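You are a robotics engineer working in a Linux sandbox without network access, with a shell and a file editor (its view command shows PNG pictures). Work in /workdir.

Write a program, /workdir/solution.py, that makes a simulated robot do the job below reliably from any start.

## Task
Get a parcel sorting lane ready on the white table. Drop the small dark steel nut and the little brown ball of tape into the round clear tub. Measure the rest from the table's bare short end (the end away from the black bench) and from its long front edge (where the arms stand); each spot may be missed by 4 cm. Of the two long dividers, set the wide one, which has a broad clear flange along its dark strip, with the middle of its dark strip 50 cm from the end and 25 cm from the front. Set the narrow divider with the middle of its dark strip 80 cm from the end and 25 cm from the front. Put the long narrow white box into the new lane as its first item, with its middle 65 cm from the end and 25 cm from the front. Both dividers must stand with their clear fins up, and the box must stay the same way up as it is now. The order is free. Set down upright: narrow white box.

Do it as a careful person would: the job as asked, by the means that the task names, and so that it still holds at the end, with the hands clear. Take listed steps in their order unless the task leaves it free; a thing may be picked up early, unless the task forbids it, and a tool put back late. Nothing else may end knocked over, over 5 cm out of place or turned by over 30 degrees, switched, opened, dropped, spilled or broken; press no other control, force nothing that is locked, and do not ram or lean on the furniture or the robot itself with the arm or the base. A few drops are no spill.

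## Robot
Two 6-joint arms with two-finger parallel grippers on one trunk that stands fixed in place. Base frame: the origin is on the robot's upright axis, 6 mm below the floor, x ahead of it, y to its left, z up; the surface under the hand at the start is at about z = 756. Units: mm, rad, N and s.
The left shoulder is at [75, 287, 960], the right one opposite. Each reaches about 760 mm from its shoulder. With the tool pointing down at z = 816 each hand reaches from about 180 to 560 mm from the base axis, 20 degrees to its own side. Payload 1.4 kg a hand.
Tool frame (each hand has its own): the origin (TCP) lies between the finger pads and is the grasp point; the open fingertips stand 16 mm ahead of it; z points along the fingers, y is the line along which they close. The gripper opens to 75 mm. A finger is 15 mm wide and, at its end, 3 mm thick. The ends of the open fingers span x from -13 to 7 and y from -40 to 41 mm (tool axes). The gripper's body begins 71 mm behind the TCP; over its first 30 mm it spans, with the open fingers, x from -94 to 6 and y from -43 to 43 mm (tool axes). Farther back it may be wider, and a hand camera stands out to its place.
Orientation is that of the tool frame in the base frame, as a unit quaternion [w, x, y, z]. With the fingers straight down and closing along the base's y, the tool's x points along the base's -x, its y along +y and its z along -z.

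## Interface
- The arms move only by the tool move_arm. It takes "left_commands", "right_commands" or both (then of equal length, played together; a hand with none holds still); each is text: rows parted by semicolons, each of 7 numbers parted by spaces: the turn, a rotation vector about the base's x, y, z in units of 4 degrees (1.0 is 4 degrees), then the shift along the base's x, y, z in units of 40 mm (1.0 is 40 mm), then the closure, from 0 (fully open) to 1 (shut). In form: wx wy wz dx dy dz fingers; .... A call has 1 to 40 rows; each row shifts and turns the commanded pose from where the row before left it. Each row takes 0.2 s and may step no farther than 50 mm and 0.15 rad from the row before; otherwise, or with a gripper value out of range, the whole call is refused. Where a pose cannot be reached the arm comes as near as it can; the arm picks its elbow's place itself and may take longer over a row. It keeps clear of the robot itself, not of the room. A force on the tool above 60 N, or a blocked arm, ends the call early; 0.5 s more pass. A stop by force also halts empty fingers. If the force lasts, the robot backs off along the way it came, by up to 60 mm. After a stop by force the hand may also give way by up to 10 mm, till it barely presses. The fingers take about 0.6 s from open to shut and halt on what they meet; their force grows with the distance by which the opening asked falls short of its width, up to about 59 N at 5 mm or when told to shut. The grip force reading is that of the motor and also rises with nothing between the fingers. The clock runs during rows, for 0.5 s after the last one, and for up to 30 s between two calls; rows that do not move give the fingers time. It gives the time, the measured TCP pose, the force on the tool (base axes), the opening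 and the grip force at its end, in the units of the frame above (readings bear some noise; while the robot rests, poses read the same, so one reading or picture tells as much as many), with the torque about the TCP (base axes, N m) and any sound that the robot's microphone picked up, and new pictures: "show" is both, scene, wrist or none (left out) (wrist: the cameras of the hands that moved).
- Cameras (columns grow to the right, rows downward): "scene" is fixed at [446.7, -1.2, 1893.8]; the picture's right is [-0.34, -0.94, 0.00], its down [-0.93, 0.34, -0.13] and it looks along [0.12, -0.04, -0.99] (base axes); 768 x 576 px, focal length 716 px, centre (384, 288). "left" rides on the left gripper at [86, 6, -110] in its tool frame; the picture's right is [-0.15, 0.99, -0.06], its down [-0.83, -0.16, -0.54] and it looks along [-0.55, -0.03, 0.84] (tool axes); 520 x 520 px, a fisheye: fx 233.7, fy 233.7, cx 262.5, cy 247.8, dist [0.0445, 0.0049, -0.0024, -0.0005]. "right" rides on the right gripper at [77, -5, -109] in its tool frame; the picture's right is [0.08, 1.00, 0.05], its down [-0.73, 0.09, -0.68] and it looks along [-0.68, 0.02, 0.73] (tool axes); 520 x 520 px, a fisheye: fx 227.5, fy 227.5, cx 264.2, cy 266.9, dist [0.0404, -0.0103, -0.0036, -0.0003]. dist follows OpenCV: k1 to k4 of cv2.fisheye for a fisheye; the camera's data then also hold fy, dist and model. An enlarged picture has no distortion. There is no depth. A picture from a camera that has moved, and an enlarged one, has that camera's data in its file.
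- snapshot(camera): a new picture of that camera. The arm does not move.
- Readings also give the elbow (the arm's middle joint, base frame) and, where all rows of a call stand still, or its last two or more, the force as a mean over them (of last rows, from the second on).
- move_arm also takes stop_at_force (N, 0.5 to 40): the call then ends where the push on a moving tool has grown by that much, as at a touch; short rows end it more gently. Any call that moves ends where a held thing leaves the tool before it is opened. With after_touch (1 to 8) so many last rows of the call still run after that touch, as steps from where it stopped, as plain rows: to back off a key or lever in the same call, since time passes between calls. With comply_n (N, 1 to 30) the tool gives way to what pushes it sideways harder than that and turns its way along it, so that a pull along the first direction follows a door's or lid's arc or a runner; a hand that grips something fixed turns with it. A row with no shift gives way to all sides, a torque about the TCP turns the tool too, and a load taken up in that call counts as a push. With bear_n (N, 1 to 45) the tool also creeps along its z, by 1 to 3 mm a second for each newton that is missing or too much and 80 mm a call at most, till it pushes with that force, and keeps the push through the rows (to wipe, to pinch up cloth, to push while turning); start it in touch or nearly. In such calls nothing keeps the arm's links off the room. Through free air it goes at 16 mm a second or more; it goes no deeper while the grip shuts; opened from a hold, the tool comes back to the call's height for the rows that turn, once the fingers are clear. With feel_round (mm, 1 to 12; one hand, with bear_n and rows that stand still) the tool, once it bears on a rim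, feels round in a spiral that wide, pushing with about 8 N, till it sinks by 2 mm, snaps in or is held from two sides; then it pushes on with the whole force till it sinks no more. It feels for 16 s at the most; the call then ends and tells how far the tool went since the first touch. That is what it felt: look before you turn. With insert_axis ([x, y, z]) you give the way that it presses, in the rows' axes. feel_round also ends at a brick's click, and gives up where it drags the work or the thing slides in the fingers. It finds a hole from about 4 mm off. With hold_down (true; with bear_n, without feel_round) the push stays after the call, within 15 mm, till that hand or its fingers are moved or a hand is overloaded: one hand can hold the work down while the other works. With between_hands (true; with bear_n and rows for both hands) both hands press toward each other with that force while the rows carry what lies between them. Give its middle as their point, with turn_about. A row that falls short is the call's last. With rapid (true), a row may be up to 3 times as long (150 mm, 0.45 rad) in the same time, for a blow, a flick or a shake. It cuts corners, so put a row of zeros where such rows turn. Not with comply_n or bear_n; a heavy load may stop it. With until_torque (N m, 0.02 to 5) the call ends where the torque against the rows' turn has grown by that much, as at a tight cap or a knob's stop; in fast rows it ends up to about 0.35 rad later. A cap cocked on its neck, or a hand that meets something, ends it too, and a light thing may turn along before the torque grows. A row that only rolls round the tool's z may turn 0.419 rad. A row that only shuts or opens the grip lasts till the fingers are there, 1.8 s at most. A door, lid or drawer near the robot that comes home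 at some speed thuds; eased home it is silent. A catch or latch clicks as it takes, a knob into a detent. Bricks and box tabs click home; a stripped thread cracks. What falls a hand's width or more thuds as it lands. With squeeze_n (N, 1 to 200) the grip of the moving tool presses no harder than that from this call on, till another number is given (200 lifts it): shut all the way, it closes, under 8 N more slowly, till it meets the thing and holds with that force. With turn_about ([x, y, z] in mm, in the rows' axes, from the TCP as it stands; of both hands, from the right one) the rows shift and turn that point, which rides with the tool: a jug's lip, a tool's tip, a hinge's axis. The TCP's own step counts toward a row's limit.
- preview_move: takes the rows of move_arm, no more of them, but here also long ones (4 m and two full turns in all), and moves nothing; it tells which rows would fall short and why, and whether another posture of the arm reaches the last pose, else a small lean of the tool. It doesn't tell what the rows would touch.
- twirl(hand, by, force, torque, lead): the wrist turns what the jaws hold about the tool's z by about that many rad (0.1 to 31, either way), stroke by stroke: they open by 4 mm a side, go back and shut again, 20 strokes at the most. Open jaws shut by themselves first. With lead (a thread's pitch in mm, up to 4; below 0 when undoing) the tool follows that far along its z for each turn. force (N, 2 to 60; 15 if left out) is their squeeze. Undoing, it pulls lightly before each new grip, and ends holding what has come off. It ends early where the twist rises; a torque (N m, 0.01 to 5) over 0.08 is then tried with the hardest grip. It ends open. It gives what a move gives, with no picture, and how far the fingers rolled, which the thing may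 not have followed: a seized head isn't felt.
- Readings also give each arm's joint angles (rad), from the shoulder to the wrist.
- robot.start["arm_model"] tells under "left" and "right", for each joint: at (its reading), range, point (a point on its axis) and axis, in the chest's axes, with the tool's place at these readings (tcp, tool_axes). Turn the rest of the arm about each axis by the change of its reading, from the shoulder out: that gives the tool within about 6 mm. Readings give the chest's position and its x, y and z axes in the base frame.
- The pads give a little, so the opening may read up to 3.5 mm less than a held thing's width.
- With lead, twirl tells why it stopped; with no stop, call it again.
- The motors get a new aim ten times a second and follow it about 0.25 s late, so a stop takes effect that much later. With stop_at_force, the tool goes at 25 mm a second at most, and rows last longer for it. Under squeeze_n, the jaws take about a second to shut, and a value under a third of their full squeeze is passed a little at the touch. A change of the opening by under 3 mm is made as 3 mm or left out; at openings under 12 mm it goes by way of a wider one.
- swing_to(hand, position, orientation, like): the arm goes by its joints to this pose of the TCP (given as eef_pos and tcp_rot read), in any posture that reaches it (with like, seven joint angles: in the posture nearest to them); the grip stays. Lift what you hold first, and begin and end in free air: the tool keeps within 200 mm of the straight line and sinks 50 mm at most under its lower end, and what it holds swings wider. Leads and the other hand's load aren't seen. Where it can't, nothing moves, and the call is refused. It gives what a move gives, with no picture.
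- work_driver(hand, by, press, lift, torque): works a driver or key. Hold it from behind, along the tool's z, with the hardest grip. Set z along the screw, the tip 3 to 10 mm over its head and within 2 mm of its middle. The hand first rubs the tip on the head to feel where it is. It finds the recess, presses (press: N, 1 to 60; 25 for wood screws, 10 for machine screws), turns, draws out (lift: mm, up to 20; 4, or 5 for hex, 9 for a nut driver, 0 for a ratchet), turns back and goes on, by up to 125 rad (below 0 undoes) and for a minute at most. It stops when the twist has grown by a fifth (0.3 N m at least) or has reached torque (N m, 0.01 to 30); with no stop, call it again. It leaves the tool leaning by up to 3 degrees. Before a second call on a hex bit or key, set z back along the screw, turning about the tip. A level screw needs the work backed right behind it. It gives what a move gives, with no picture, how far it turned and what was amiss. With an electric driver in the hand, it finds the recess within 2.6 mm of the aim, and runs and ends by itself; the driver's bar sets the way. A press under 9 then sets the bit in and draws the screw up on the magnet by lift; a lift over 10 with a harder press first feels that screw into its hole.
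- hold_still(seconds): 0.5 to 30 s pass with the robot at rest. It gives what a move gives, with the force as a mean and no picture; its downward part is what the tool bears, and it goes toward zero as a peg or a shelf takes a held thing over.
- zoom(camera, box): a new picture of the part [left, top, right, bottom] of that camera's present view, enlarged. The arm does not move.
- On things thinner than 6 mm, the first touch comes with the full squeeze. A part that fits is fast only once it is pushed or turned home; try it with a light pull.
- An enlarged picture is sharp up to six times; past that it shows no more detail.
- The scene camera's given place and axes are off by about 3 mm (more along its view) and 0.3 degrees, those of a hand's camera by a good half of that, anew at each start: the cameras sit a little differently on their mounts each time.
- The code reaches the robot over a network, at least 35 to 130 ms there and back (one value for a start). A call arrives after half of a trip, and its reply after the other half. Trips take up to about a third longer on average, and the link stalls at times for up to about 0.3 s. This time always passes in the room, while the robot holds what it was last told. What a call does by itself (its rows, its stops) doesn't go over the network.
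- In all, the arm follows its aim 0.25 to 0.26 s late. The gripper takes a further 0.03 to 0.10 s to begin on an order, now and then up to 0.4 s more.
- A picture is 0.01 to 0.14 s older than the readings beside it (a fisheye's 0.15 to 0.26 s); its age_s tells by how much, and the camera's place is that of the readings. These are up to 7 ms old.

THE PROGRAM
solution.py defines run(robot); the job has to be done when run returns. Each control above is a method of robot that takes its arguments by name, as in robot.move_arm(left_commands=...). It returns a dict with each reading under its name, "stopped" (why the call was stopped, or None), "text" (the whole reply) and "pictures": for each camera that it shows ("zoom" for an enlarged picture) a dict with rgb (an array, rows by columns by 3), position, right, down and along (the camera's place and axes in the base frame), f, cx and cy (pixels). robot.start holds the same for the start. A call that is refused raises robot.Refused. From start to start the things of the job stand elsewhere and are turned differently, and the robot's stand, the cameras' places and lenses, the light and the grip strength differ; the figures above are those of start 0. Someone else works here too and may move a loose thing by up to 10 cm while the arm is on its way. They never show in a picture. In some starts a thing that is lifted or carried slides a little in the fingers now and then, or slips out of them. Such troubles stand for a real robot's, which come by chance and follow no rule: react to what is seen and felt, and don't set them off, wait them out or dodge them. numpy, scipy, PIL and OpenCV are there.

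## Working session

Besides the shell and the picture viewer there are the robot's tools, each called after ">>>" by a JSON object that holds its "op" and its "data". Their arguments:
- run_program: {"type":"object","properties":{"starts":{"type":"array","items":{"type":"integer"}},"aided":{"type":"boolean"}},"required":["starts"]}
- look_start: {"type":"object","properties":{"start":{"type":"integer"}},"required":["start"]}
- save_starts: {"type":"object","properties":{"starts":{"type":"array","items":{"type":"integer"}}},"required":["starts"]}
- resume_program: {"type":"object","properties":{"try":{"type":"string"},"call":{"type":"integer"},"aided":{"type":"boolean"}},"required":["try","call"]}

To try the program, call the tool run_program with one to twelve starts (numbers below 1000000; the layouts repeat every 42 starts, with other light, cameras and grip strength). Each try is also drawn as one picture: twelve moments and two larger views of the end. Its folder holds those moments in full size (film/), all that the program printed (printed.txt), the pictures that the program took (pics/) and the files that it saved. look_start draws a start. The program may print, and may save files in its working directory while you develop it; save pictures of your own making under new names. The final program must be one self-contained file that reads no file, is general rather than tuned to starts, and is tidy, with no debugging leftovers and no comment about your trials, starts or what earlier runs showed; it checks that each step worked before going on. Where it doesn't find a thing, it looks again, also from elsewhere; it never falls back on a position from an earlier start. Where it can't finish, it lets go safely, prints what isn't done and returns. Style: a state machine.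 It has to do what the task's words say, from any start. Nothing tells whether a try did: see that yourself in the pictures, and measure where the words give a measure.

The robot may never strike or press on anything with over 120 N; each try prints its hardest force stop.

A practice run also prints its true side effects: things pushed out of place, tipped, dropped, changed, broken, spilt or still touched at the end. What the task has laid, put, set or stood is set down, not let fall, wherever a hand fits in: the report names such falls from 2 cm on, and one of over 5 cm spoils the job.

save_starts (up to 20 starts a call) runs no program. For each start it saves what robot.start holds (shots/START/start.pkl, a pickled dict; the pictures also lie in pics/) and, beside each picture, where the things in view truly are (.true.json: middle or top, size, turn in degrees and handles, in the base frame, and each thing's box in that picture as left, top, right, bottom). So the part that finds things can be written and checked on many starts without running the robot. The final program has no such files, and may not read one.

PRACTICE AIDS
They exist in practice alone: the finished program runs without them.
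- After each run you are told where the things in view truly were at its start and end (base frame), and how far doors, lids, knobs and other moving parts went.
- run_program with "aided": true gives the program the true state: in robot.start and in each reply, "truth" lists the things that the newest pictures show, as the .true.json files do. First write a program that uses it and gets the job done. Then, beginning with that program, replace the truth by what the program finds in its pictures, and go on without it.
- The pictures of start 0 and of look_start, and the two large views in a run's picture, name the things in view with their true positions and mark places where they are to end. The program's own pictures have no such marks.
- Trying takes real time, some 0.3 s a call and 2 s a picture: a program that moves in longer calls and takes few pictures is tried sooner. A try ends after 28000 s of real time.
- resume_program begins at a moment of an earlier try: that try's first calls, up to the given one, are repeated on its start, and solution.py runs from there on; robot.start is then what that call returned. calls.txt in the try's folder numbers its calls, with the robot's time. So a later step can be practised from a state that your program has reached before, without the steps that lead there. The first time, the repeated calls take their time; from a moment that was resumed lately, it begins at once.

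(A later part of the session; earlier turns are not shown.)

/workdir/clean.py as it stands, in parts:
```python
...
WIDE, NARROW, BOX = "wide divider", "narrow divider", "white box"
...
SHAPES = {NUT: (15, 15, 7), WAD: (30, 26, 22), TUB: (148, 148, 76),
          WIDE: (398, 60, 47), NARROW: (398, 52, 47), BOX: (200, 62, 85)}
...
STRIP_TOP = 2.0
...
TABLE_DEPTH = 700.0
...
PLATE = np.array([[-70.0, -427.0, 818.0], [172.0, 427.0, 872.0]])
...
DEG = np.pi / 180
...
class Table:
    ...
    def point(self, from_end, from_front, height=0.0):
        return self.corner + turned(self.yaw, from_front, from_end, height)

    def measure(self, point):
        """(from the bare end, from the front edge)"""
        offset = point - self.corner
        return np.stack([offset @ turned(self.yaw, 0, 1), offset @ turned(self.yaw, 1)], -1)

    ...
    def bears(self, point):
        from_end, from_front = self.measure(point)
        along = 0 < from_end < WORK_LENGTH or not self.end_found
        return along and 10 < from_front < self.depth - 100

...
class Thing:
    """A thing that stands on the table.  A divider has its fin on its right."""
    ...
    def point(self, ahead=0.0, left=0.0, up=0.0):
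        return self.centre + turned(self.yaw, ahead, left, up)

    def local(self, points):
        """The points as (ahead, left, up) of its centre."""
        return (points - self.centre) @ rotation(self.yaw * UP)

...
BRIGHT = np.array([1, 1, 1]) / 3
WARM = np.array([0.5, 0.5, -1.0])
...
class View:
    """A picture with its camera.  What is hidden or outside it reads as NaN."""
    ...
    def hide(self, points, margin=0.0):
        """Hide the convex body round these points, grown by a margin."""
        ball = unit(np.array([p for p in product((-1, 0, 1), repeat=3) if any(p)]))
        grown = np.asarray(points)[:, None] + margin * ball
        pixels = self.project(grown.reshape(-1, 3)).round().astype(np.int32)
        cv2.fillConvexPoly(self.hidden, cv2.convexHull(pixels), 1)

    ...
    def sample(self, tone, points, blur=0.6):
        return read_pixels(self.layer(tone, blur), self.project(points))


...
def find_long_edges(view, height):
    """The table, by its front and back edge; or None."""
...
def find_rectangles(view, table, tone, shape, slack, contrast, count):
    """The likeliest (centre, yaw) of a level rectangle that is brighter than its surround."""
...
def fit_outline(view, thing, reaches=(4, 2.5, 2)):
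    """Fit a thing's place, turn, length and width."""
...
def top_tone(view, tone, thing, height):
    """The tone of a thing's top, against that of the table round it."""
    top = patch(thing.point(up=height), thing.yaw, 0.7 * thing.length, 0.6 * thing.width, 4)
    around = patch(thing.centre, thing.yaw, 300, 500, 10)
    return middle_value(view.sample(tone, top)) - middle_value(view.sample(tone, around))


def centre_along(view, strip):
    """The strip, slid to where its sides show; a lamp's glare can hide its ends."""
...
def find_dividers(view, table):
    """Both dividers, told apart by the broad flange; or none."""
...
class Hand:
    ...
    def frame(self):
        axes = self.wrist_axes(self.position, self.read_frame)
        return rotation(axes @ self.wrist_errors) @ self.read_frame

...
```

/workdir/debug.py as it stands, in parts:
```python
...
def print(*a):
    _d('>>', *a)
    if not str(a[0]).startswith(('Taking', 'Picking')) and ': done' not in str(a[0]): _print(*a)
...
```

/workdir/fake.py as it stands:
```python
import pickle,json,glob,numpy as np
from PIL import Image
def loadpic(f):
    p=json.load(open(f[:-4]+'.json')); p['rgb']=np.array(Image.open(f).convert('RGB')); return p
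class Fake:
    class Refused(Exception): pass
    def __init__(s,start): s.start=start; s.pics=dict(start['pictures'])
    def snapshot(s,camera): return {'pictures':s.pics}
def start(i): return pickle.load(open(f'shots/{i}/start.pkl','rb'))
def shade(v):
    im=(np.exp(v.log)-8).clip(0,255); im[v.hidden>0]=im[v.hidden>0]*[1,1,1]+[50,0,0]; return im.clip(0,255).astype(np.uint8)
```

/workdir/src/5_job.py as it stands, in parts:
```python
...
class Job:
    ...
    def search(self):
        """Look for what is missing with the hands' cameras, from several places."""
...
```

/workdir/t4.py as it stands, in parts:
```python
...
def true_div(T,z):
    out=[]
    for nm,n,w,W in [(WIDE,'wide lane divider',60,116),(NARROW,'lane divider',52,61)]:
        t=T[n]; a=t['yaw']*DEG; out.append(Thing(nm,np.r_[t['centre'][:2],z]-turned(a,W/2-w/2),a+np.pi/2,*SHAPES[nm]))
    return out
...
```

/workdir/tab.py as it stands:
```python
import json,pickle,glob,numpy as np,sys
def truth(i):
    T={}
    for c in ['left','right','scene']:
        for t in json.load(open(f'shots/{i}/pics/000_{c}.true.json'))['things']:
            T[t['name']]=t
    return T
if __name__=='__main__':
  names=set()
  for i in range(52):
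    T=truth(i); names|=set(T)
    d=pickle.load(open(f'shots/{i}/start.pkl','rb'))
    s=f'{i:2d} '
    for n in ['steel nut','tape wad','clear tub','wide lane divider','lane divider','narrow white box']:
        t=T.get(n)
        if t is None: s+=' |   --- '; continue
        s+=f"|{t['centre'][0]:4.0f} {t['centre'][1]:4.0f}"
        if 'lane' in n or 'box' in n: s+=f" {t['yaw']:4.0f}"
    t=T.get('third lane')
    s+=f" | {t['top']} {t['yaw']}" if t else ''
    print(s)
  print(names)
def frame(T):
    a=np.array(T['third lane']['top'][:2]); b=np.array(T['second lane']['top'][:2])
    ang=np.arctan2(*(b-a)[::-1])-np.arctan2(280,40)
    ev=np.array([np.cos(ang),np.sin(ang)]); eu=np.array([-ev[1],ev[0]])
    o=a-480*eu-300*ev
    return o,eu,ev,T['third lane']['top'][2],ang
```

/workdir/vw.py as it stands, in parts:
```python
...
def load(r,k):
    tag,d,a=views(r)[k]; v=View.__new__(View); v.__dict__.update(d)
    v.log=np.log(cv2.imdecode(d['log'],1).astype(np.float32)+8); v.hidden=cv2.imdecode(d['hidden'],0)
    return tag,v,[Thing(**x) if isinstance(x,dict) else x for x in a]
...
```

>>> {"op": "run_program", "data": {"starts": [8412,8413,8414,8415,8416,8417,8418,8419,8420,8421]}}

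```text
start 8412: the program ran to its end; ended at 332 s after 197 calls; force stops 0; side effects: none; picture: runs/034_start8412/film.png
truly, at the start (base frame, mm): clear tub middle [571.0, -377.0, 793.0], turned 101.0 degrees; tape wad middle [393.0, -134.0, 763.0], turned 108.0 degrees; wide lane divider middle [576.0, -21.0, 777.0], turned -86.0 degrees; third lane top [471.0, -226.0, 754.0], turned -96.0 degrees; narrow white box middle [641.0, 318.0, 796.0], turned 59.0 degrees; second lane edge top [416.0, -80.0, 754.0], turned -96.0 degrees; lane divider middle [556.0, 165.0, 777.0], turned -96.0 degrees; second lane top [540.0, 48.0, 754.0], turned -96.0 degrees
truly, at the end (base frame, mm): steel nut middle [566.0, -379.0, 761.0], turned 57.0 degrees; clear tub middle [571.0, -377.0, 793.0], turned 101.0 degrees; tape wad middle [592.0, -372.0, 767.0], turned -6.0 degrees; wide lane divider middle [417.0, -211.0, 777.0], turned -96.0 degrees; third lane top [471.0, -226.0, 754.0], turned -96.0 degrees; narrow white box middle [440.0, -42.0, 796.0], turned 84.0 degrees; second lane edge top [416.0, -80.0, 754.0], turned -96.0 degrees; lane divider middle [453.0, 107.0, 777.0], turned -96.0 degrees; second lane top [540.0, 48.0, 754.0], turned -96.0 degrees
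Taking the steel nut with the right hand.
Taking the ball of tape with the right hand.
Taking the wide divider with the right hand.
Taking the white box with the left hand.
CARRY: the left arm was stopped in row 12 (left hand): the held thing left the tool; the commanded pose is now the measured one
Taking the white box with the left hand.
Taking the narrow divider with the left hand.
steel nut: done
ball of tape: done
wide divider: done, 11 mm from its spot
white box: done, 4 mm from its spot
narrow divider: done, 5 mm from its spot

start 8413: the program ran to its end; ended at 357 s after 212 calls; force stops 0; side effects: none; picture: runs/034_start8413/film.png
truly, at the start (base frame, mm): steel nut middle [389.0, -172.0, 761.0], turned 40.0 degrees; clear tub middle [535.0, -248.0, 793.0], turned -133.0 degrees; tape wad middle [323.0, -214.0, 767.0], turned -35.0 degrees; wide lane divider middle [416.0, 106.0, 781.0], turned 93.0 degrees; third lane top [550.0, -167.0, 758.0], turned -89.0 degrees; narrow white box middle [512.0, 365.0, 800.0], turned 62.0 degrees; second lane edge top [477.0, -29.0, 758.0], turned -89.0 degrees; lane divider middle [435.0, 228.0, 781.0], turned -89.0 degrees; second lane top [583.0, 114.0, 758.0], turned -89.0 degrees
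truly, at the end (base frame, mm): steel nut middle [518.0, -251.0, 765.0], turned -172.0 degrees; clear tub middle [535.0, -248.0, 793.0], turned -133.0 degrees; tape wad middle [541.0, -244.0, 771.0], turned -116.0 degrees; wide lane divider middle [500.0, -110.0, 781.0], turned 92.0 degrees; third lane top [550.0, -167.0, 758.0], turned -89.0 degrees; narrow white box middle [495.0, -2.0, 800.0], turned 92.0 degrees; lane divider middle [488.0, 150.0, 781.0], turned -89.0 degrees; second lane top [583.0, 114.0, 758.0], turned -89.0 degrees
Looking for the table's bare end
Taking the steel nut with the right hand.
Taking the ball of tape with the right hand.
Taking the wide divider with the right hand.
Taking the narrow divider with the left hand.
Taking the white box with the left hand.
Taking the narrow divider with the left hand.
steel nut: done
ball of tape: done
wide divider: done, 12 mm from its spot
white box: done, 4 mm from its spot
narrow divider: done, 3 mm from its spot

start 8414: the program ran to its end; ended at 347 s after 210 calls; force stops 0; side effects: none; picture: runs/034_start8414/film.png
truly, at the start (base frame, mm): steel nut middle [530.0, -250.0, 760.0], turned -76.0 degrees; clear tub middle [517.0, -391.0, 797.0], turned -142.0 degrees; tape wad middle [385.0, -93.0, 767.0], turned -124.0 degrees; wide lane divider middle [575.0, 54.0, 780.0], turned -90.0 degrees; third lane top [486.0, -209.0, 757.0], turned -92.0 degrees; narrow white box middle [552.0, 343.0, 797.0], turned -25.0 degrees; second lane edge top [421.0, -66.0, 757.0], turned -92.0 degrees; lane divider middle [538.0, 188.0, 780.0], turned -92.0 degrees; second lane top [536.0, 70.0, 757.0], turned -92.0 degrees
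truly, at the end (base frame, mm): steel nut middle [533.0, -397.0, 764.0], turned -94.0 degrees; clear tub middle [517.0, -391.0, 797.0], turned -142.0 degrees; tape wad middle [520.0, -372.0, 771.0], turned 41.0 degrees; wide lane divider middle [430.0, -208.0, 780.0], turned -92.0 degrees; third lane top [486.0, -209.0, 757.0], turned -92.0 degrees; narrow white box middle [438.0, -47.0, 797.0], turned -92.0 degrees; lane divider middle [438.0, 109.0, 780.0], turned -92.0 degrees; second lane top [536.0, 70.0, 757.0], turned -92.0 degrees
Taking the steel nut with the right hand.
Taking the ball of tape with the right hand.
Taking the wide divider with the right hand.
Taking the wide divider with the right hand.
Taking the white box with the left hand.
Taking the narrow divider with the left hand.
steel nut: done
ball of tape: done
wide divider: done, 3 mm from its spot
white box: done, 13 mm from its spot
narrow divider: done, 6 mm from its spot

start 8415: the program ran to its end; ended at 480 s after 260 calls; force stops 0; side effects: none; picture: runs/034_start8415/film.png
truly, at the start (base frame, mm): steel nut middle [238.0, -255.0, 745.0], turned 31.0 degrees; clear tub middle [399.0, -453.0, 777.0], turned 180.0 degrees; tape wad middle [234.0, -88.0, 751.0], turned -115.0 degrees; wide lane divider middle [402.0, 49.0, 765.0], turned -96.0 degrees; third lane top [475.0, -267.0, 742.0], turned -97.0 degrees; narrow white box middle [462.0, 286.0, 784.0], turned -146.0 degrees; second lane edge top [422.0, -120.0, 742.0], turned -97.0 degrees; lane divider middle [413.0, 141.0, 765.0], turned -97.0 degrees; second lane top [548.0, 6.0, 742.0], turned -97.0 degrees
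truly, at the end (base frame, mm): steel nut middle [381.0, -445.0, 749.0], turned -146.0 degrees; clear tub middle [399.0, -453.0, 777.0], turned 180.0 degrees; tape wad middle [372.0, -412.0, 756.0], turned -166.0 degrees; wide lane divider middle [422.0, -269.0, 765.0], turned -96.0 degrees; third lane top [475.0, -267.0, 742.0], turned -97.0 degrees; narrow white box middle [442.0, -103.0, 784.0], turned -97.0 degrees; second lane edge top [422.0, -120.0, 742.0], turned -97.0 degrees; lane divider middle [459.0, 58.0, 765.0], turned -97.0 degrees; second lane top [548.0, 6.0, 742.0], turned -97.0 degrees
Taking the steel nut with the right hand.
PINCH: the hand's camera does not see the steel nut
Taking the steel nut with the right hand.
Taking the ball of tape with the right hand.
Looking for the ball of tape
Taking the wide divider with the right hand.
GRASP: the tub is not where it was
Looking for the ball of tape
Taking the wide divider with the right hand.
Looking for the ball of tape
Taking the narrow divider with the left hand.
GRASP: the tub is not where it was
Looking for the ball of tape
Taking the narrow divider with the left hand.
Looking for the ball of tape
Taking the white box with the left hand.
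GRASP: the tub is not where it was
Looking for the ball of tape
Taking the white box with the left hand.
Looking for the ball of tape
Taking the narrow divider with the left hand.
GRASP: the tub is not where it was
Looking for the ball of tape
Taking the narrow divider with the left hand.
Looking for the ball of tape
steel nut: done
ball of tape: done
wide divider: done, 3 mm from its spot
white box: done, 13 mm from its spot
narrow divider: done, 1 mm from its spot

start 8416: the program ran to its end; ended at 327 s after 204 calls; force stops 0; side effects: none; picture: runs/034_start8416/film.png
truly, at the start (base frame, mm): clear tub middle [596.0, -492.0, 784.0], turned -121.0 degrees; tape wad middle [463.0, -207.0, 757.0], turned 71.0 degrees; wide lane divider middle [661.0, 40.0, 771.0], turned -94.0 degrees; third lane top [536.0, -257.0, 747.0], turned -94.0 degrees; narrow white box middle [654.0, 302.0, 790.0], turned 137.0 degrees; second lane edge top [477.0, -112.0, 747.0], turned -94.0 degrees; lane divider middle [668.0, 132.0, 771.0], turned -95.0 degrees; second lane top [598.0, 19.0, 747.0], turned -94.0 degrees
truly, at the end (base frame, mm): steel nut middle [607.0, -493.0, 754.0], turned 101.0 degrees; clear tub middle [596.0, -492.0, 784.0], turned -121.0 degrees; tape wad middle [574.0, -480.0, 761.0], turned 40.0 degrees; wide lane divider middle [483.0, -256.0, 771.0], turned -95.0 degrees; third lane top [536.0, -257.0, 747.0], turned -94.0 degrees; narrow white box middle [503.0, -85.0, 790.0], turned 84.0 degrees; second lane edge top [477.0, -112.0, 747.0], turned -94.0 degrees; lane divider middle [509.0, 68.0, 771.0], turned -96.0 degrees; second lane top [598.0, 19.0, 747.0], turned -94.0 degrees
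Taking the steel nut with the right hand.
Taking the ball of tape with the right hand.
Taking the wide divider with the right hand.
Taking the wide divider with the right hand.
Taking the white box with the left hand.
Taking the narrow divider with the left hand.
steel nut: done
ball of tape: done
wide divider: done, 2 mm from its spot
white box: done, 7 mm from its spot
narrow divider: done, 2 mm from its spot

start 8417: the program ran to its end; ended at 353 s after 212 calls; force stops 0; side effects: none; picture: runs/034_start8417/film.png
truly, at the start (base frame, mm): steel nut middle [521.0, -221.0, 756.0], turned 14.0 degrees; clear tub middle [499.0, -465.0, 793.0], turned -178.0 degrees; tape wad middle [331.0, -374.0, 762.0], turned 52.0 degrees; wide lane divider middle [415.0, -36.0, 776.0], turned -103.0 degrees; third lane top [528.0, -288.0, 753.0], turned -92.0 degrees; narrow white box middle [588.0, 233.0, 796.0], turned 83.0 degrees; second lane edge top [463.0, -146.0, 753.0], turned -92.0 degrees; lane divider middle [414.0, 114.0, 776.0], turned -92.0 degrees; second lane top [577.0, -10.0, 753.0], turned -92.0 degrees
truly, at the end (base frame, mm): steel nut middle [511.0, -472.0, 764.0], turned -109.0 degrees; clear tub middle [499.0, -465.0, 793.0], turned -178.0 degrees; tape wad middle [467.0, -462.0, 767.0], turned 27.0 degrees; wide lane divider middle [472.0, -283.0, 776.0], turned -92.0 degrees; third lane top [528.0, -288.0, 753.0], turned -92.0 degrees; narrow white box middle [467.0, -114.0, 796.0], turned 88.0 degrees; second lane edge top [463.0, -146.0, 753.0], turned -92.0 degrees; lane divider middle [486.0, 39.0, 776.0], turned -92.0 degrees; second lane top [577.0, -10.0, 753.0], turned -92.0 degrees
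Taking the steel nut with the right hand.
Taking the ball of tape with the right hand.
Taking the wide divider with the right hand.
Taking the narrow divider with the left hand.
Taking the white box with the left hand.
Taking the narrow divider with the left hand.
steel nut: done
ball of tape: done
wide divider: done, 6 mm from its spot
white box: done, 14 mm from its spot
narrow divider: done, 1 mm from its spot

start 8418: the program ran to its end; ended at 337 s after 210 calls; force stops 0; side effects: none; picture: runs/034_start8418/film.png
truly, at the start (base frame, mm): steel nut middle [594.0, -161.0, 754.0], turned -151.0 degrees; clear tub middle [633.0, -397.0, 788.0], turned -63.0 degrees; tape wad middle [357.0, -197.0, 760.0], turned -125.0 degrees; wide lane divider middle [432.0, 51.0, 774.0], turned -108.0 degrees; third lane top [535.0, -167.0, 751.0], turned -86.0 degrees; narrow white box middle [462.0, 403.0, 791.0], turned 59.0 degrees; second lane edge top [456.0, -32.0, 751.0], turned -86.0 degrees; lane divider middle [427.0, 254.0, 774.0], turned -86.0 degrees; second lane top [556.0, 115.0, 751.0], turned -86.0 degrees
truly, at the end (base frame, mm): steel nut middle [640.0, -400.0, 758.0], turned 167.0 degrees; clear tub middle [633.0, -397.0, 788.0], turned -63.0 degrees; tape wad middle [665.0, -405.0, 764.0], turned -117.0 degrees; wide lane divider middle [481.0, -172.0, 774.0], turned -86.0 degrees; third lane top [535.0, -167.0, 751.0], turned -86.0 degrees; narrow white box middle [471.0, 7.0, 791.0], turned 94.0 degrees; second lane edge top [456.0, -32.0, 751.0], turned -86.0 degrees; lane divider middle [460.0, 152.0, 774.0], turned -86.0 degrees; second lane top [556.0, 115.0, 751.0], turned -86.0 degrees
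Taking the steel nut with the right hand.
Taking the ball of tape with the right hand.
Taking the wide divider with the right hand.
Taking the narrow divider with the left hand.
Taking the white box with the left hand.
Taking the narrow divider with the left hand.
steel nut: done
ball of tape: done
wide divider: done, 4 mm from its spot
white box: done, 6 mm from its spot
narrow divider: done, 3 mm from its spot

start 8419: the program ran to its end; ended at 350 s after 220 calls; force stops 0; side effects: none; picture: runs/034_start8419/film.png
truly, at the start (base frame, mm): steel nut middle [593.0, -262.0, 756.0], turned -75.0 degrees; clear tub middle [712.0, -288.0, 787.0], turned -84.0 degrees; tape wad middle [537.0, -154.0, 763.0], turned -160.0 degrees; wide lane divider middle [582.0, 167.0, 776.0], turned -83.0 degrees; third lane top [522.0, -148.0, 752.0], turned -84.0 degrees; narrow white box middle [578.0, 428.0, 792.0], turned 5.0 degrees; second lane edge top [437.0, -16.0, 752.0], turned -84.0 degrees; lane divider middle [572.0, 258.0, 776.0], turned -84.0 degrees; second lane top [531.0, 135.0, 752.0], turned -84.0 degrees
truly, at the end (base frame, mm): steel nut middle [750.0, -299.0, 759.0], turned -130.0 degrees; clear tub middle [712.0, -288.0, 787.0], turned -84.0 degrees; tape wad middle [688.0, -300.0, 765.0], turned -172.0 degrees; wide lane divider middle [475.0, -139.0, 776.0], turned -84.0 degrees; third lane top [522.0, -148.0, 752.0], turned -84.0 degrees; narrow white box middle [454.0, 28.0, 792.0], turned 93.0 degrees; lane divider middle [439.0, 175.0, 776.0], turned -84.0 degrees; second lane top [531.0, 135.0, 752.0], turned -84.0 degrees
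Taking the steel nut with the right hand.
PINCH: the hand's camera does not see the steel nut
Taking the steel nut with the right hand.
Taking the ball of tape with the right hand.
Taking the wide divider with the right hand.
Taking the white box with the left hand.
CARRY: the left arm was stopped in row 8 (left hand): the held thing left the tool; the commanded pose is now the measured one
Taking the white box with the left hand.
Taking the narrow divider with the left hand.
steel nut: done
ball of tape: done
wide divider: done, 15 mm from its spot
white box: done, 5 mm from its spot
narrow divider: done, 5 mm from its spot

start 8420: the program ran to its end; ended at 343 s after 214 calls; force stops 0; side effects: none; picture: runs/034_start8420/film.png
truly, at the start (base frame, mm): steel nut middle [612.0, -215.0, 751.0], turned -172.0 degrees; clear tub middle [656.0, -346.0, 786.0], turned 172.0 degrees; tape wad middle [570.0, -149.0, 757.0], turned -166.0 degrees; wide lane divider middle [605.0, 108.0, 771.0], turned -83.0 degrees; third lane top [532.0, -159.0, 747.0], turned -86.0 degrees; narrow white box middle [636.0, 405.0, 790.0], turned -130.0 degrees; second lane edge top [453.0, -24.0, 747.0], turned -86.0 degrees; lane divider middle [586.0, 243.0, 771.0], turned -86.0 degrees; second lane top [553.0, 123.0, 747.0], turned -86.0 degrees
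truly, at the end (base frame, mm): steel nut middle [659.0, -347.0, 755.0], turned 175.0 degrees; clear tub middle [656.0, -346.0, 786.0], turned 172.0 degrees; tape wad middle [656.0, -346.0, 767.0], turned 172.0 degrees; wide lane divider middle [481.0, -167.0, 771.0], turned -86.0 degrees; third lane top [532.0, -159.0, 747.0], turned -86.0 degrees; narrow white box middle [468.0, 4.0, 790.0], turned -86.0 degrees; second lane edge top [453.0, -24.0, 747.0], turned -86.0 degrees; lane divider middle [451.0, 145.0, 771.0], turned -86.0 degrees; second lane top [553.0, 123.0, 747.0], turned -86.0 degrees
Taking the steel nut with the right hand.
Taking the ball of tape with the right hand.
Taking the wide divider with the right hand.
Taking the white box with the left hand.
Taking the white box with the right hand.
Taking the narrow divider with the left hand.
steel nut: done
ball of tape: done
wide divider: done, 3 mm from its spot
white box: done, 3 mm from its spot
narrow divider: done, 16 mm from its spot

start 8421: the program ran to its end; ended at 372 s after 231 calls; force stops 0; side effects: none; picture: runs/034_start8421/film.png
truly, at the start (base frame, mm): steel nut middle [520.0, -195.0, 744.0], turned 165.0 degrees; clear tub middle [553.0, -423.0, 779.0], turned 166.0 degrees; tape wad middle [453.0, -280.0, 751.0], turned 122.0 degrees; wide lane divider middle [562.0, 79.0, 764.0], turned -92.0 degrees; third lane top [461.0, -223.0, 741.0], turned -92.0 degrees; narrow white box middle [596.0, 303.0, 786.0], turned 116.0 degrees; second lane edge top [396.0, -80.0, 741.0], turned -92.0 degrees; lane divider middle [566.0, 171.0, 764.0], turned -93.0 degrees; second lane top [512.0, 55.0, 741.0], turned -92.0 degrees
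truly, at the end (base frame, mm): steel nut middle [544.0, -422.0, 748.0], turned -13.0 degrees; clear tub middle [553.0, -423.0, 779.0], turned 166.0 degrees; tape wad middle [592.0, -425.0, 753.0], turned 90.0 degrees; wide lane divider middle [407.0, -225.0, 764.0], turned -93.0 degrees; third lane top [461.0, -223.0, 741.0], turned -92.0 degrees; narrow white box middle [416.0, -50.0, 786.0], turned 88.0 degrees; lane divider middle [422.0, 100.0, 764.0], turned -92.0 degrees; second lane top [512.0, 55.0, 741.0], turned -92.0 degrees
Taking the steel nut with the right hand.
Taking the ball of tape with the right hand.
Taking the wide divider with the left hand.
Taking the wide divider with the right hand.
Taking the white box with the left hand.
Taking the narrow divider with the left hand.
Taking the white box with the right hand.
steel nut: done
ball of tape: done
wide divider: done, 2 mm from its spot
white box: done, 1 mm from its spot
narrow divider: done, 3 mm from its spot
```

```bash
cd /workdir && ls runs/033_start8409/pics/*.png | xargs -n1 basename | tr '\n' ' '; cat > chk_c.py <<'E'
from PIL import Image
import glob
d='runs/033_start8409/pics/'
fs=sorted(glob.glob(d+'*.png'))
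sc=[f for f in fs if 'scene' in f]
k=fs.index(sc[3])
im=Image.new('RGB',(768+3*400,800)); im.paste(Image.open(sc[3]),(0,0))
for i,f in enumerate(fs[k+1:k+7]):
    print(f); im.paste(Image.open(f).resize((400,400)),(768+400*(i%3),400*(i//3)))
im.save('/tmp/pair.png')
E
python chk_c.py
```

```text
000_left.png 000_right.png 000_scene.png 001_scene.png 005_scene.png 008_left.png 010_left.png 013_left.png 015_left.png 020_right.png 022_right.png 025_right.png 027_right.png 030_right.png 033_scene.png 035_right.png 038_right.png 040_right.png 044_left.png 047_left.png 049_left.png 052_scene.png 054_right.png 057_right.png 059_right.png 063_left.png 066_left.png 068_left.png 071_scene.png 073_right.png 076_right.png 078_right.png 082_left.png 084_left.png 087_left.png 089_scene.png 091_scene.png 093_left.png 103_left.png 109_left.png 117_scene.png 119_scene.png 121_left.png 131_left.png 136_left.png 146_scene.png runs/033_start8409/pics/035_right.png
runs/033_start8409/pics/038_right.png
runs/033_start8409/pics/040_right.png
runs/033_start8409/pics/044_left.png
runs/033_start8409/pics/047_left.png
runs/033_start8409/pics/049_left.png
```

View /tmp/pair.png

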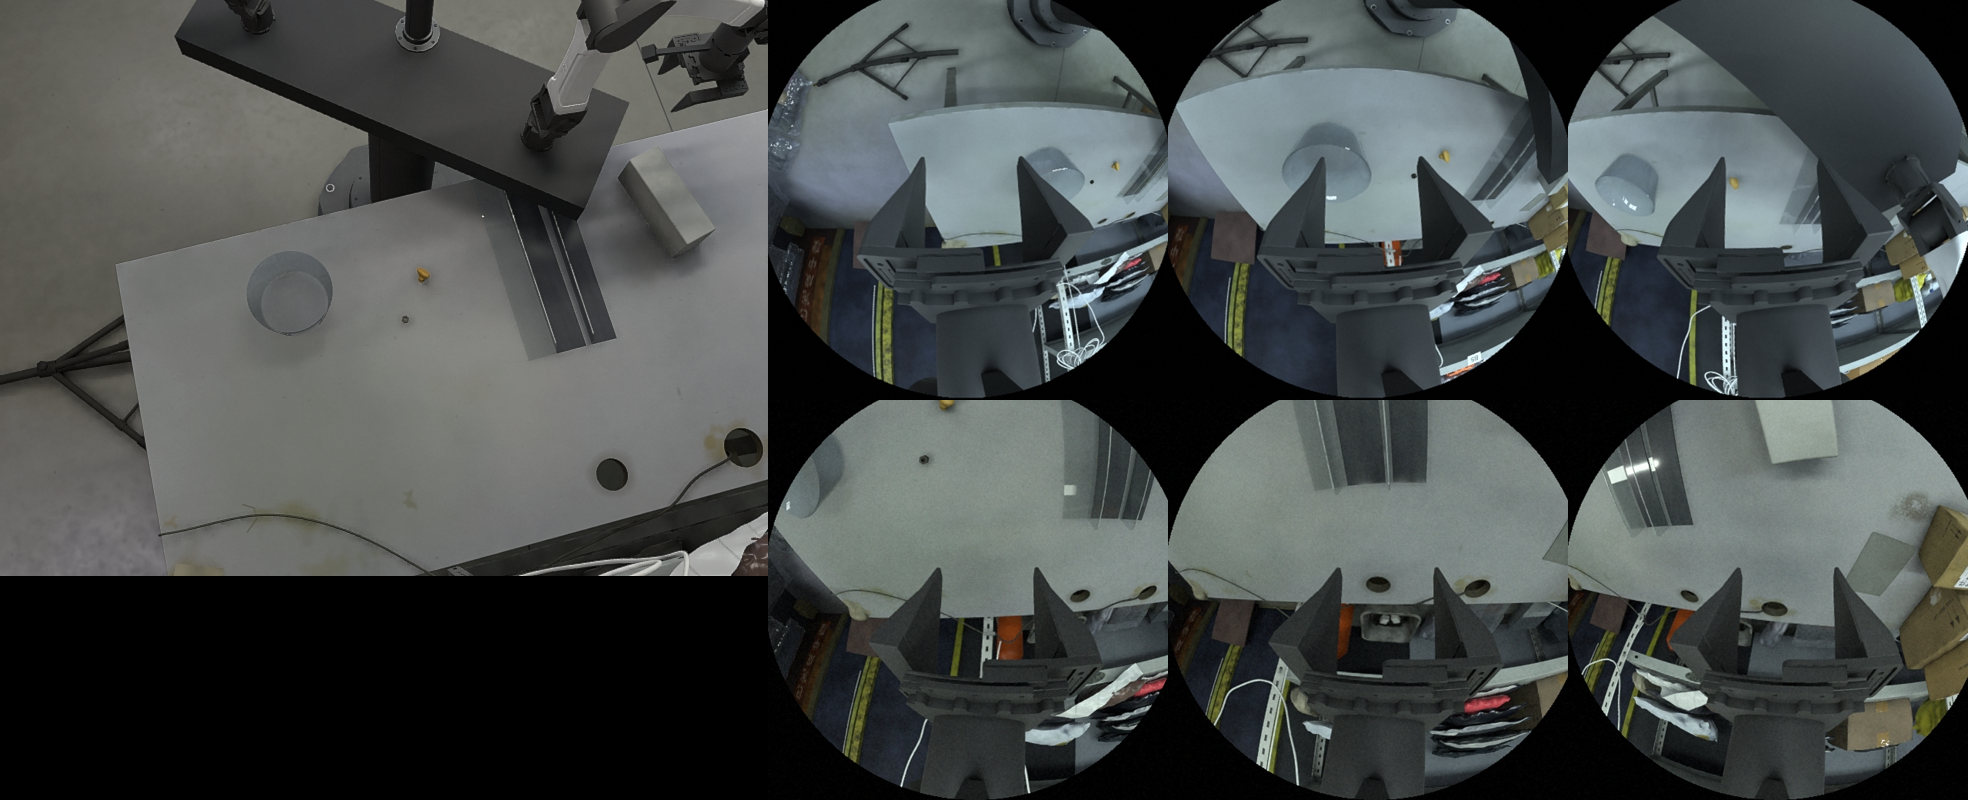

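```bash
cd /workdir && ls shots | wc -l; ls shots | sort -n | tr '\n' ' '; echo; cat t4.py | head -40; nproc; cat > chk_d.py <<'E'
from clean import *
from fake import loadpic
from PIL import Image
d='runs/033_start8409/pics/'
def V(f):
    v=View(loadpic(f)); v.hide(list(product(*PLATE.T)), 6); v.hide([[0, 0, 0], [0, 0, 1700]], 55); return v
v=V(d+'033_scene.png')
t=find_long_edges(v,744.); print(t, t.yaw/DEG)
ds=find_dividers(v,t)
start=min(t.measure(x.centre)[0] for x in ds)-150
along, inward = np.arange(start, start - 1000, -2.), np.arange(15, TABLE_DEPTH - 100, 5.0)
ims=[]
for tone in (BRIGHT,-3*WARM,np.array([-1.5,3,-1.5])):
    values = v.sample(tone, t.point(along[:, None], inward))
    ims.append(np.nan_to_num((values-np.nanmedian(values))*300+128).clip(0,255).T)
Image.fromarray(cv2.resize(np.vstack(ims).astype(np.uint8),None,fx=2,fy=2)).save('/tmp/pair.png')
E
python chk_d.py
```

```text
52
0 1 2 3 4 5 6 7 8 9 10 11 12 13 14 15 16 17 18 19 20 21 22 23 24 25 26 27 28 29 30 31 32 33 34 35 36 37 38 39 40 41 42 43 44 45 46 47 48 49 50 51 
import sys,time
from clean import *
from fake import *
from tab import truth,frame
np.set_printoptions(suppress=True,linewidth=200,precision=2)
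def sview(d):
    v=View(d['pictures']['scene']); v.hide(np.array(list(product(*PLATE.T))),6); v.hide([[0,0,0],[0,0,1700]],55)
    for s in ('left','right'): Hand(None,s,d).hide_in(v)
    return v
def true_div(T,z):
    out=[]
    for nm,n,w,W in [(WIDE,'wide lane divider',60,116),(NARROW,'lane divider',52,61)]:
        t=T[n]; a=t['yaw']*DEG; out.append(Thing(nm,np.r_[t['centre'][:2],z]-turned(a,W/2-w/2),a+np.pi/2,*SHAPES[nm]))
    return out
if __name__=='__main__':
  for i in map(int,sys.argv[1:]):
    d=start(i); T=truth(i); o,eu,ev,z,ang=frame(T); v=sview(d); tb=find_long_edges(v,z)
    s=f'{i:2d} '+('NO FRONT' if tb is None else f'a{(tb.yaw-ang)/DEG:4.1f} v{tb.measure(np.r_[o+650*eu,z])[1]:3.0f}')
    for t in true_div(T,z):
        g=best_guesses(v,BRIGHT,lambda x:t.moved(*x).edges(),product(range(-12,13,3),repeat=2),1.0)[0]
        x,f=fit_outline(v,t.moved(*g))
        s+=f' |{x.width:.0f} '+' '.join(f'{100*e:3.0f}' for y in (x,x.moved(0,0,turn=np.pi)) for e in fin_evidence(v,y))
    print(s,flush=True)
2
Table(corner=array([197.42657094, 159.6780305 , 744.        ]), yaw=np.float64(0.6800820333643974), depth=np.float64(700.5492819748483), end_found=False) 38.96583023445521/workdir/chk_d.py:15: RuntimeWarning: All-NaN slice encountered
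  ims.append(np.nan_to_num((values-np.nanmedian(values))*300+128).clip(0,255).T)
```

View /tmp/pair.png

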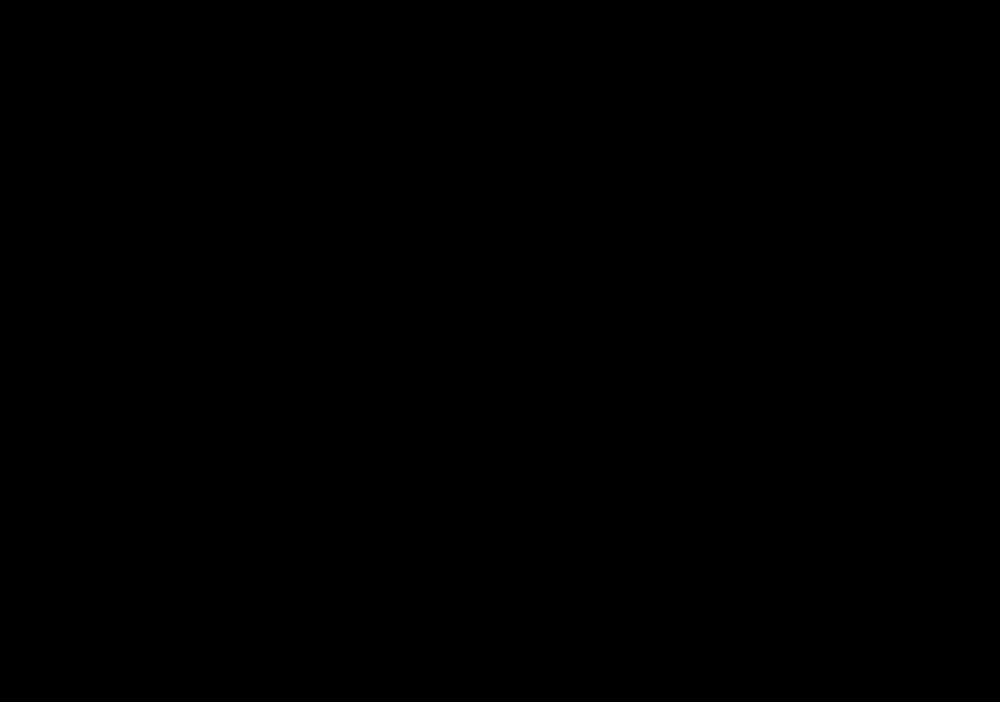

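```bash
cd /workdir && cat >> chk_d.py <<'E'
from fake import shade
print(v.origin, start, ds, np.isnan(values).mean(), values.shape)
Image.fromarray(shade(v)).save('/tmp/pair.png')
E
python chk_d.py
```

```text
Table(corner=array([197.42657094, 159.6780305 , 744.        ]), yaw=np.float64(0.6800820333643974), depth=np.float64(700.5492819748483), end_found=False) 38.96583023445521
[ 818.5  329.6 2220.6] -1000.7189514687731 [Thing(name='wide divider', centre=array([ 876.78557093, -385.00095005,  744.        ]), yaw=np.float64(2.195824972976177), length=398, width=60, height=47, hollow=False), Thing(name='narrow divider', centre=array([199.2162959 , 451.06221572, 744.        ]), yaw=np.float64(0.6773491369630791), length=398, width=52, height=47, hollow=False)] 1.0 (500, 117)/workdir/chk_d.py:15: RuntimeWarning: All-NaN slice encountered
  ims.append(np.nan_to_num((values-np.nanmedian(values))*300+128).clip(0,255).T)
```

View /tmp/pair.png

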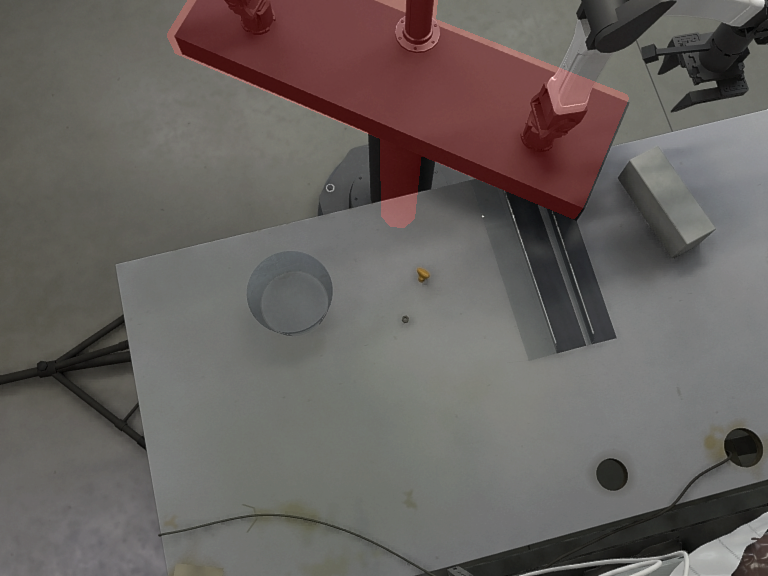

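```bash
cd /workdir && cat > chk_e.py <<'E'
from clean import *
from fake import loadpic
import sys
def V(f):
    v=View(loadpic(f)); v.hide(list(product(*PLATE.T)), 6); v.hide([[0, 0, 0], [0, 0, 1700]], 55); return v
for f in sys.argv[1:]:
    view=V(f); table=find_long_edges(view,750.); print(f)
    length, width, height = np.mean([SHAPES[WIDE], SHAPES[NARROW]], axis=0)
    for centre, yaw in find_rectangles(view, table, -BRIGHT, (length, width, STRIP_TOP),(1, 1), 0.25, 8):
        strip, _ = fit_outline(view, Thing("strip", centre, yaw, length, width, height))
        strip, fit = fit_outline(view, centre_along(view, strip))
        darkness = -top_tone(view, BRIGHT, strip, STRIP_TOP)
        print(centre.round(),strip.centre.round(),round(strip.yaw/DEG),f'w{strip.width:.0f} sup{fit.support:.2f} seen{fit.seen.mean():.2f} m{fit.matched.mean():.2f} dark{darkness:.2f}',table.bears(strip.centre))
E
python chk_e.py runs/033_start8409/pics/005_scene.png runs/033_start8409/pics/033_scene.png runs/031_start36003/pics/005_scene.png; ls runs | wc -l; ls runs/*/pics/00[3-7]_scene.png | wc -l; cat tab.py | head -30
```

```text
runs/033_start8409/pics/005_scene.png
[241. 400. 750.] [235. 395. 750.] 40 w52 sup0.81 seen0.69 m0.56 dark0.57 True
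[203. 451. 750.] [200. 451. 750.] 39 w50 sup1.00 seen0.61 m0.61 dark0.57 True
[ 875. -385.  750.] [ 874. -385.  750.] 126 w53 sup0.65 seen0.57 m0.37 dark0.84 True
[-259.  690.  750.] [-268.  700.  750.] 129 w52 sup0.69 seen0.50 m0.35 dark-0.00 False
[-412.  527.  750.] [-405.  526.  750.] 216 w63 sup0.47 seen0.56 m0.26 dark0.41 False
[-398.  509.  750.] [-394.  511.  750.] 42 w62 sup0.44 seen0.57 m0.25 dark-0.02 False
[728. 667. 750.] [727. 662. 750.] 129 w55 sup0.62 seen0.77 m0.48 dark1.03 False
[-422.  550.  750.] [-422.  555.  750.] 205 w60 sup0.50 seen0.55 m0.27 dark0.67 False
runs/033_start8409/pics/033_scene.png
[241. 400. 750.] [233. 394. 750.] 40 w52 sup0.82 seen0.68 m0.56 dark0.56 True
[203. 451. 750.] [200. 451. 750.] 39 w50 sup1.00 seen0.61 m0.61 dark0.56 True
[ 875. -385.  750.] [ 874. -385.  750.] 126 w53 sup0.65 seen0.57 m0.37 dark0.86 True
[-259.  690.  750.] [-276.  709.  750.] 129 w52 sup0.65 seen0.48 m0.31 dark-0.00 False
[-412.  523.  750.] [-404.  523.  750.] 218 w63 sup0.49 seen0.56 m0.27 dark0.25 False
[-398.  513.  750.] [-403.  522.  750.] 38 w62 sup0.49 seen0.56 m0.27 dark-0.01 False
[729. 658. 750.] [732. 656. 750.] 129 w55 sup0.68 seen0.75 m0.51 dark1.03 False
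[-422.  544.  750.] [-585.  434.  750.] 212 w61 sup0.00 seen0.17 m0.00 dark4.39 False
runs/031_start36003/pics/005_scene.png
[234. 399. 750.] [234. 398. 750.] 40 w49 sup1.00 seen0.65 m0.65 dark0.61 True
[196. 446. 750.] [194. 446. 750.] 39 w50 sup1.00 seen0.56 m0.56 dark0.59 True
[-250.  649.  750.] [-288.  700.  750.] 129 w55 sup0.73 seen0.58 m0.43 dark0.11 False
[727. 657. 750.] [725. 657. 750.] 129 w59 sup0.64 seen1.00 m0.64 dark1.21 False
[270. 351. 750.] [273. 352. 750.] 40 w61 sup0.98 seen0.74 m0.73 dark0.20 True
[987. 338. 750.] [858. 496. 750.] 129 w59 sup0.60 seen1.00 m0.60 dark0.88 False
[-294.  788.  750.] [-322.  826.  750.] 128 w63 sup0.69 seen0.31 m0.21 dark-0.56 True
[-130.  513.  750.] [-131.  509.  750.] 130 w54 sup0.71 seen0.57 m0.40 dark0.33 False
215
207
import json,pickle,glob,numpy as np,sys
def truth(i):
    T={}
    for c in ['left','right','scene']:
        for t in json.load(open(f'shots/{i}/pics/000_{c}.true.json'))['things']:
            T[t['name']]=t
    return T
if __name__=='__main__':
  names=set()
  for i in range(52):
    T=truth(i); names|=set(T)
    d=pickle.load(open(f'shots/{i}/start.pkl','rb'))
    s=f'{i:2d} '
    for n in ['steel nut','tape wad','clear tub','wide lane divider','lane divider','narrow white box']:
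        t=T.get(n)
        if t is None: s+=' |   --- '; continue
        s+=f"|{t['centre'][0]:4.0f} {t['centre'][1]:4.0f}"
        if 'lane' in n or 'box' in n: s+=f" {t['yaw']:4.0f}"
    t=T.get('third lane')
    s+=f" | {t['top']} {t['yaw']}" if t else ''
    print(s)
  print(names)
def frame(T):
    a=np.array(T['third lane']['top'][:2]); b=np.array(T['second lane']['top'][:2])
    ang=np.arctan2(*(b-a)[::-1])-np.arctan2(280,40)
    ev=np.array([np.cos(ang),np.sin(ang)]); eu=np.array([-ev[1],ev[0]])
    o=a-480*eu-300*ev
    return o,eu,ev,T['third lane']['top'][2],ang
```

```bash
cd /workdir && cat > chk_f.py <<'E'
from t4 import *
import glob,re,pickle
from multiprocessing import Pool
cv2.setNumThreads(1)
def V(f):
    v=View(loadpic(f)); v.hide(list(product(*PLATE.T)), 6); v.hide([[0, 0, 0], [0, 0, 1700]], 55); return v
def one(f):
    s=int(re.search(r'start(\d+)',f).group(1)); T=truth(s%42)
    try: o,eu,ev,z,ang=frame(T); D=true_div(T,z)
    except KeyError: return f,None
    view=V(f); table=find_long_edges(view,z); out=[]
    if table is None: return f,None
    length, width, height = np.mean([SHAPES[WIDE], SHAPES[NARROW]], axis=0)
    for centre, yaw in find_rectangles(view, table, -BRIGHT, (length, width, STRIP_TOP),(1, 1), 0.25, 8):
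        strip, _ = fit_outline(view, Thing("strip", centre, yaw, length, width, height))
        strip, fit = fit_outline(view, centre_along(view, strip))
        darkness = -top_tone(view, BRIGHT, strip, STRIP_TOP)
        if fit.support > 0.5 and fit.seen.mean() > 0.4 and darkness > 0.2 and 40 < strip.width < 70 and table.bears(strip.centre):
            k=[i for i,d in enumerate(D) if abs(d.local(strip.centre)[1])<20 and abs(d.local(strip.centre)[0])<100]
            out.append((k[0] if k else -1,fit.support,fit.matched.mean(),darkness,strip))
    return f,(table,out,o)
if __name__=='__main__':
    fs={re.search(r'start(\d+)',f).group(1):f for f in sorted(glob.glob('runs/*/pics/00[3-7]_scene.png'))}
    R=Pool(2).map(one,fs.values()); pickle.dump(R,open('strips.pkl','wb')); print(len(R),sum(r[1] is None for r in R))
E
OMP_NUM_THREADS=1 timeout 560 python chk_f.py
cat > chk_g.py <<'E'
from t4 import *
R=[r for r in pickle.load(open('strips.pkl','rb')) if r[1]]
A=np.array([c[:4] for f,(t,out,o) in R for c in out])
print('true',np.percentile(A[A[:,0]>=0,1:],[0,2,10,50,100],axis=0).T); print('false',(A[:,0]<0).sum(),np.percentile(A[A[:,0]<0,1:],[0,10,50,90,100],axis=0).T)
for nm,sc in dict(old=lambda s,m,d:m+d,a=lambda s,m,d:m+2*min(d,.45),b=lambda s,m,d:s+m+3*min(d,.45),c=lambda s,m,d:s+m+3*min(d,.5),e=lambda s,m,d:(s+m)*min(d,.5),f=lambda s,m,d:m*min(d,.5)).items():
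    M=[]
    for f,(t,out,o) in R:
        b=[max([sc(*c[1:4]) for c in out if c[0]==k],default=0) for k in (0,1,-1)]
        if b[2] or not min(b[:2]): M.append((round(min(b[:2])/(b[2]+1e-6),2),f.split('/')[1][9:]))
    print(nm,[(float(a),b) for a,b in sorted(M)[:7]])
E
python chk_g.py
```

```text
174 0
true [[0.65 0.75 0.83 0.97 1.  ]
 [0.54 0.62 0.76 0.96 1.  ]
 [0.24 0.33 0.42 0.6  0.76]]
false 58 [[0.51 0.55 0.68 0.81 1.  ]
 [0.23 0.29 0.42 0.61 0.81]
 [0.2  0.29 0.53 0.68 0.85]]
old [(0.94, '8409'), (0.95, '1'), (1.0, '65'), (1.08, '85'), (1.13, '211'), (1.14, '37'), (1.17, '13')]
a [(1.09, '1'), (1.09, '37'), (1.11, '65'), (1.11, '85'), (1.12, '34'), (1.14, '61'), (1.16, '8409')]
b [(1.05, '65'), (1.09, '13'), (1.1, '37'), (1.1, '85'), (1.16, '34'), (1.17, '61'), (1.17, '8409')]
c [(0.99, '65'), (1.02, '13'), (1.09, '85'), (1.1, '37'), (1.11, '1'), (1.13, '34'), (1.16, '61')]
e [(1.0, '65'), (1.06, '13'), (1.18, '85'), (1.19, '1'), (1.19, '37'), (1.32, '34'), (1.34, '211')]
f [(1.13, '1'), (1.19, '37'), (1.3, '65'), (1.32, '85'), (1.34, '211'), (1.36, '61'), (1.39, '13')]
```

```bash
cd /workdir && cat > chk_c.py <<'E'
from PIL import Image
import glob
a=sorted(glob.glob('runs/033_start8407/pics/*scene.png')); b=sorted(glob.glob('runs/034_start8415/pics/*scene.png'))
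print([f[-13:-10] for f in a[-32:]])
im=Image.new('RGB',(768*2,576)); im.paste(Image.open(a[-1]),(0,0)); im.paste(Image.open(b[-1]),(768,0))
im.save('/tmp/pair.png')
E
python chk_c.py
```

```text
['152', '154', '167', '197', '199', '211', '243', '245', '255', '274', '276', '286', '304', '306', '316', '334', '336', '338', '340', '351', '367', '369', '379', '396', '398', '408', '424', '426', '428', '455', '482', '510']
```

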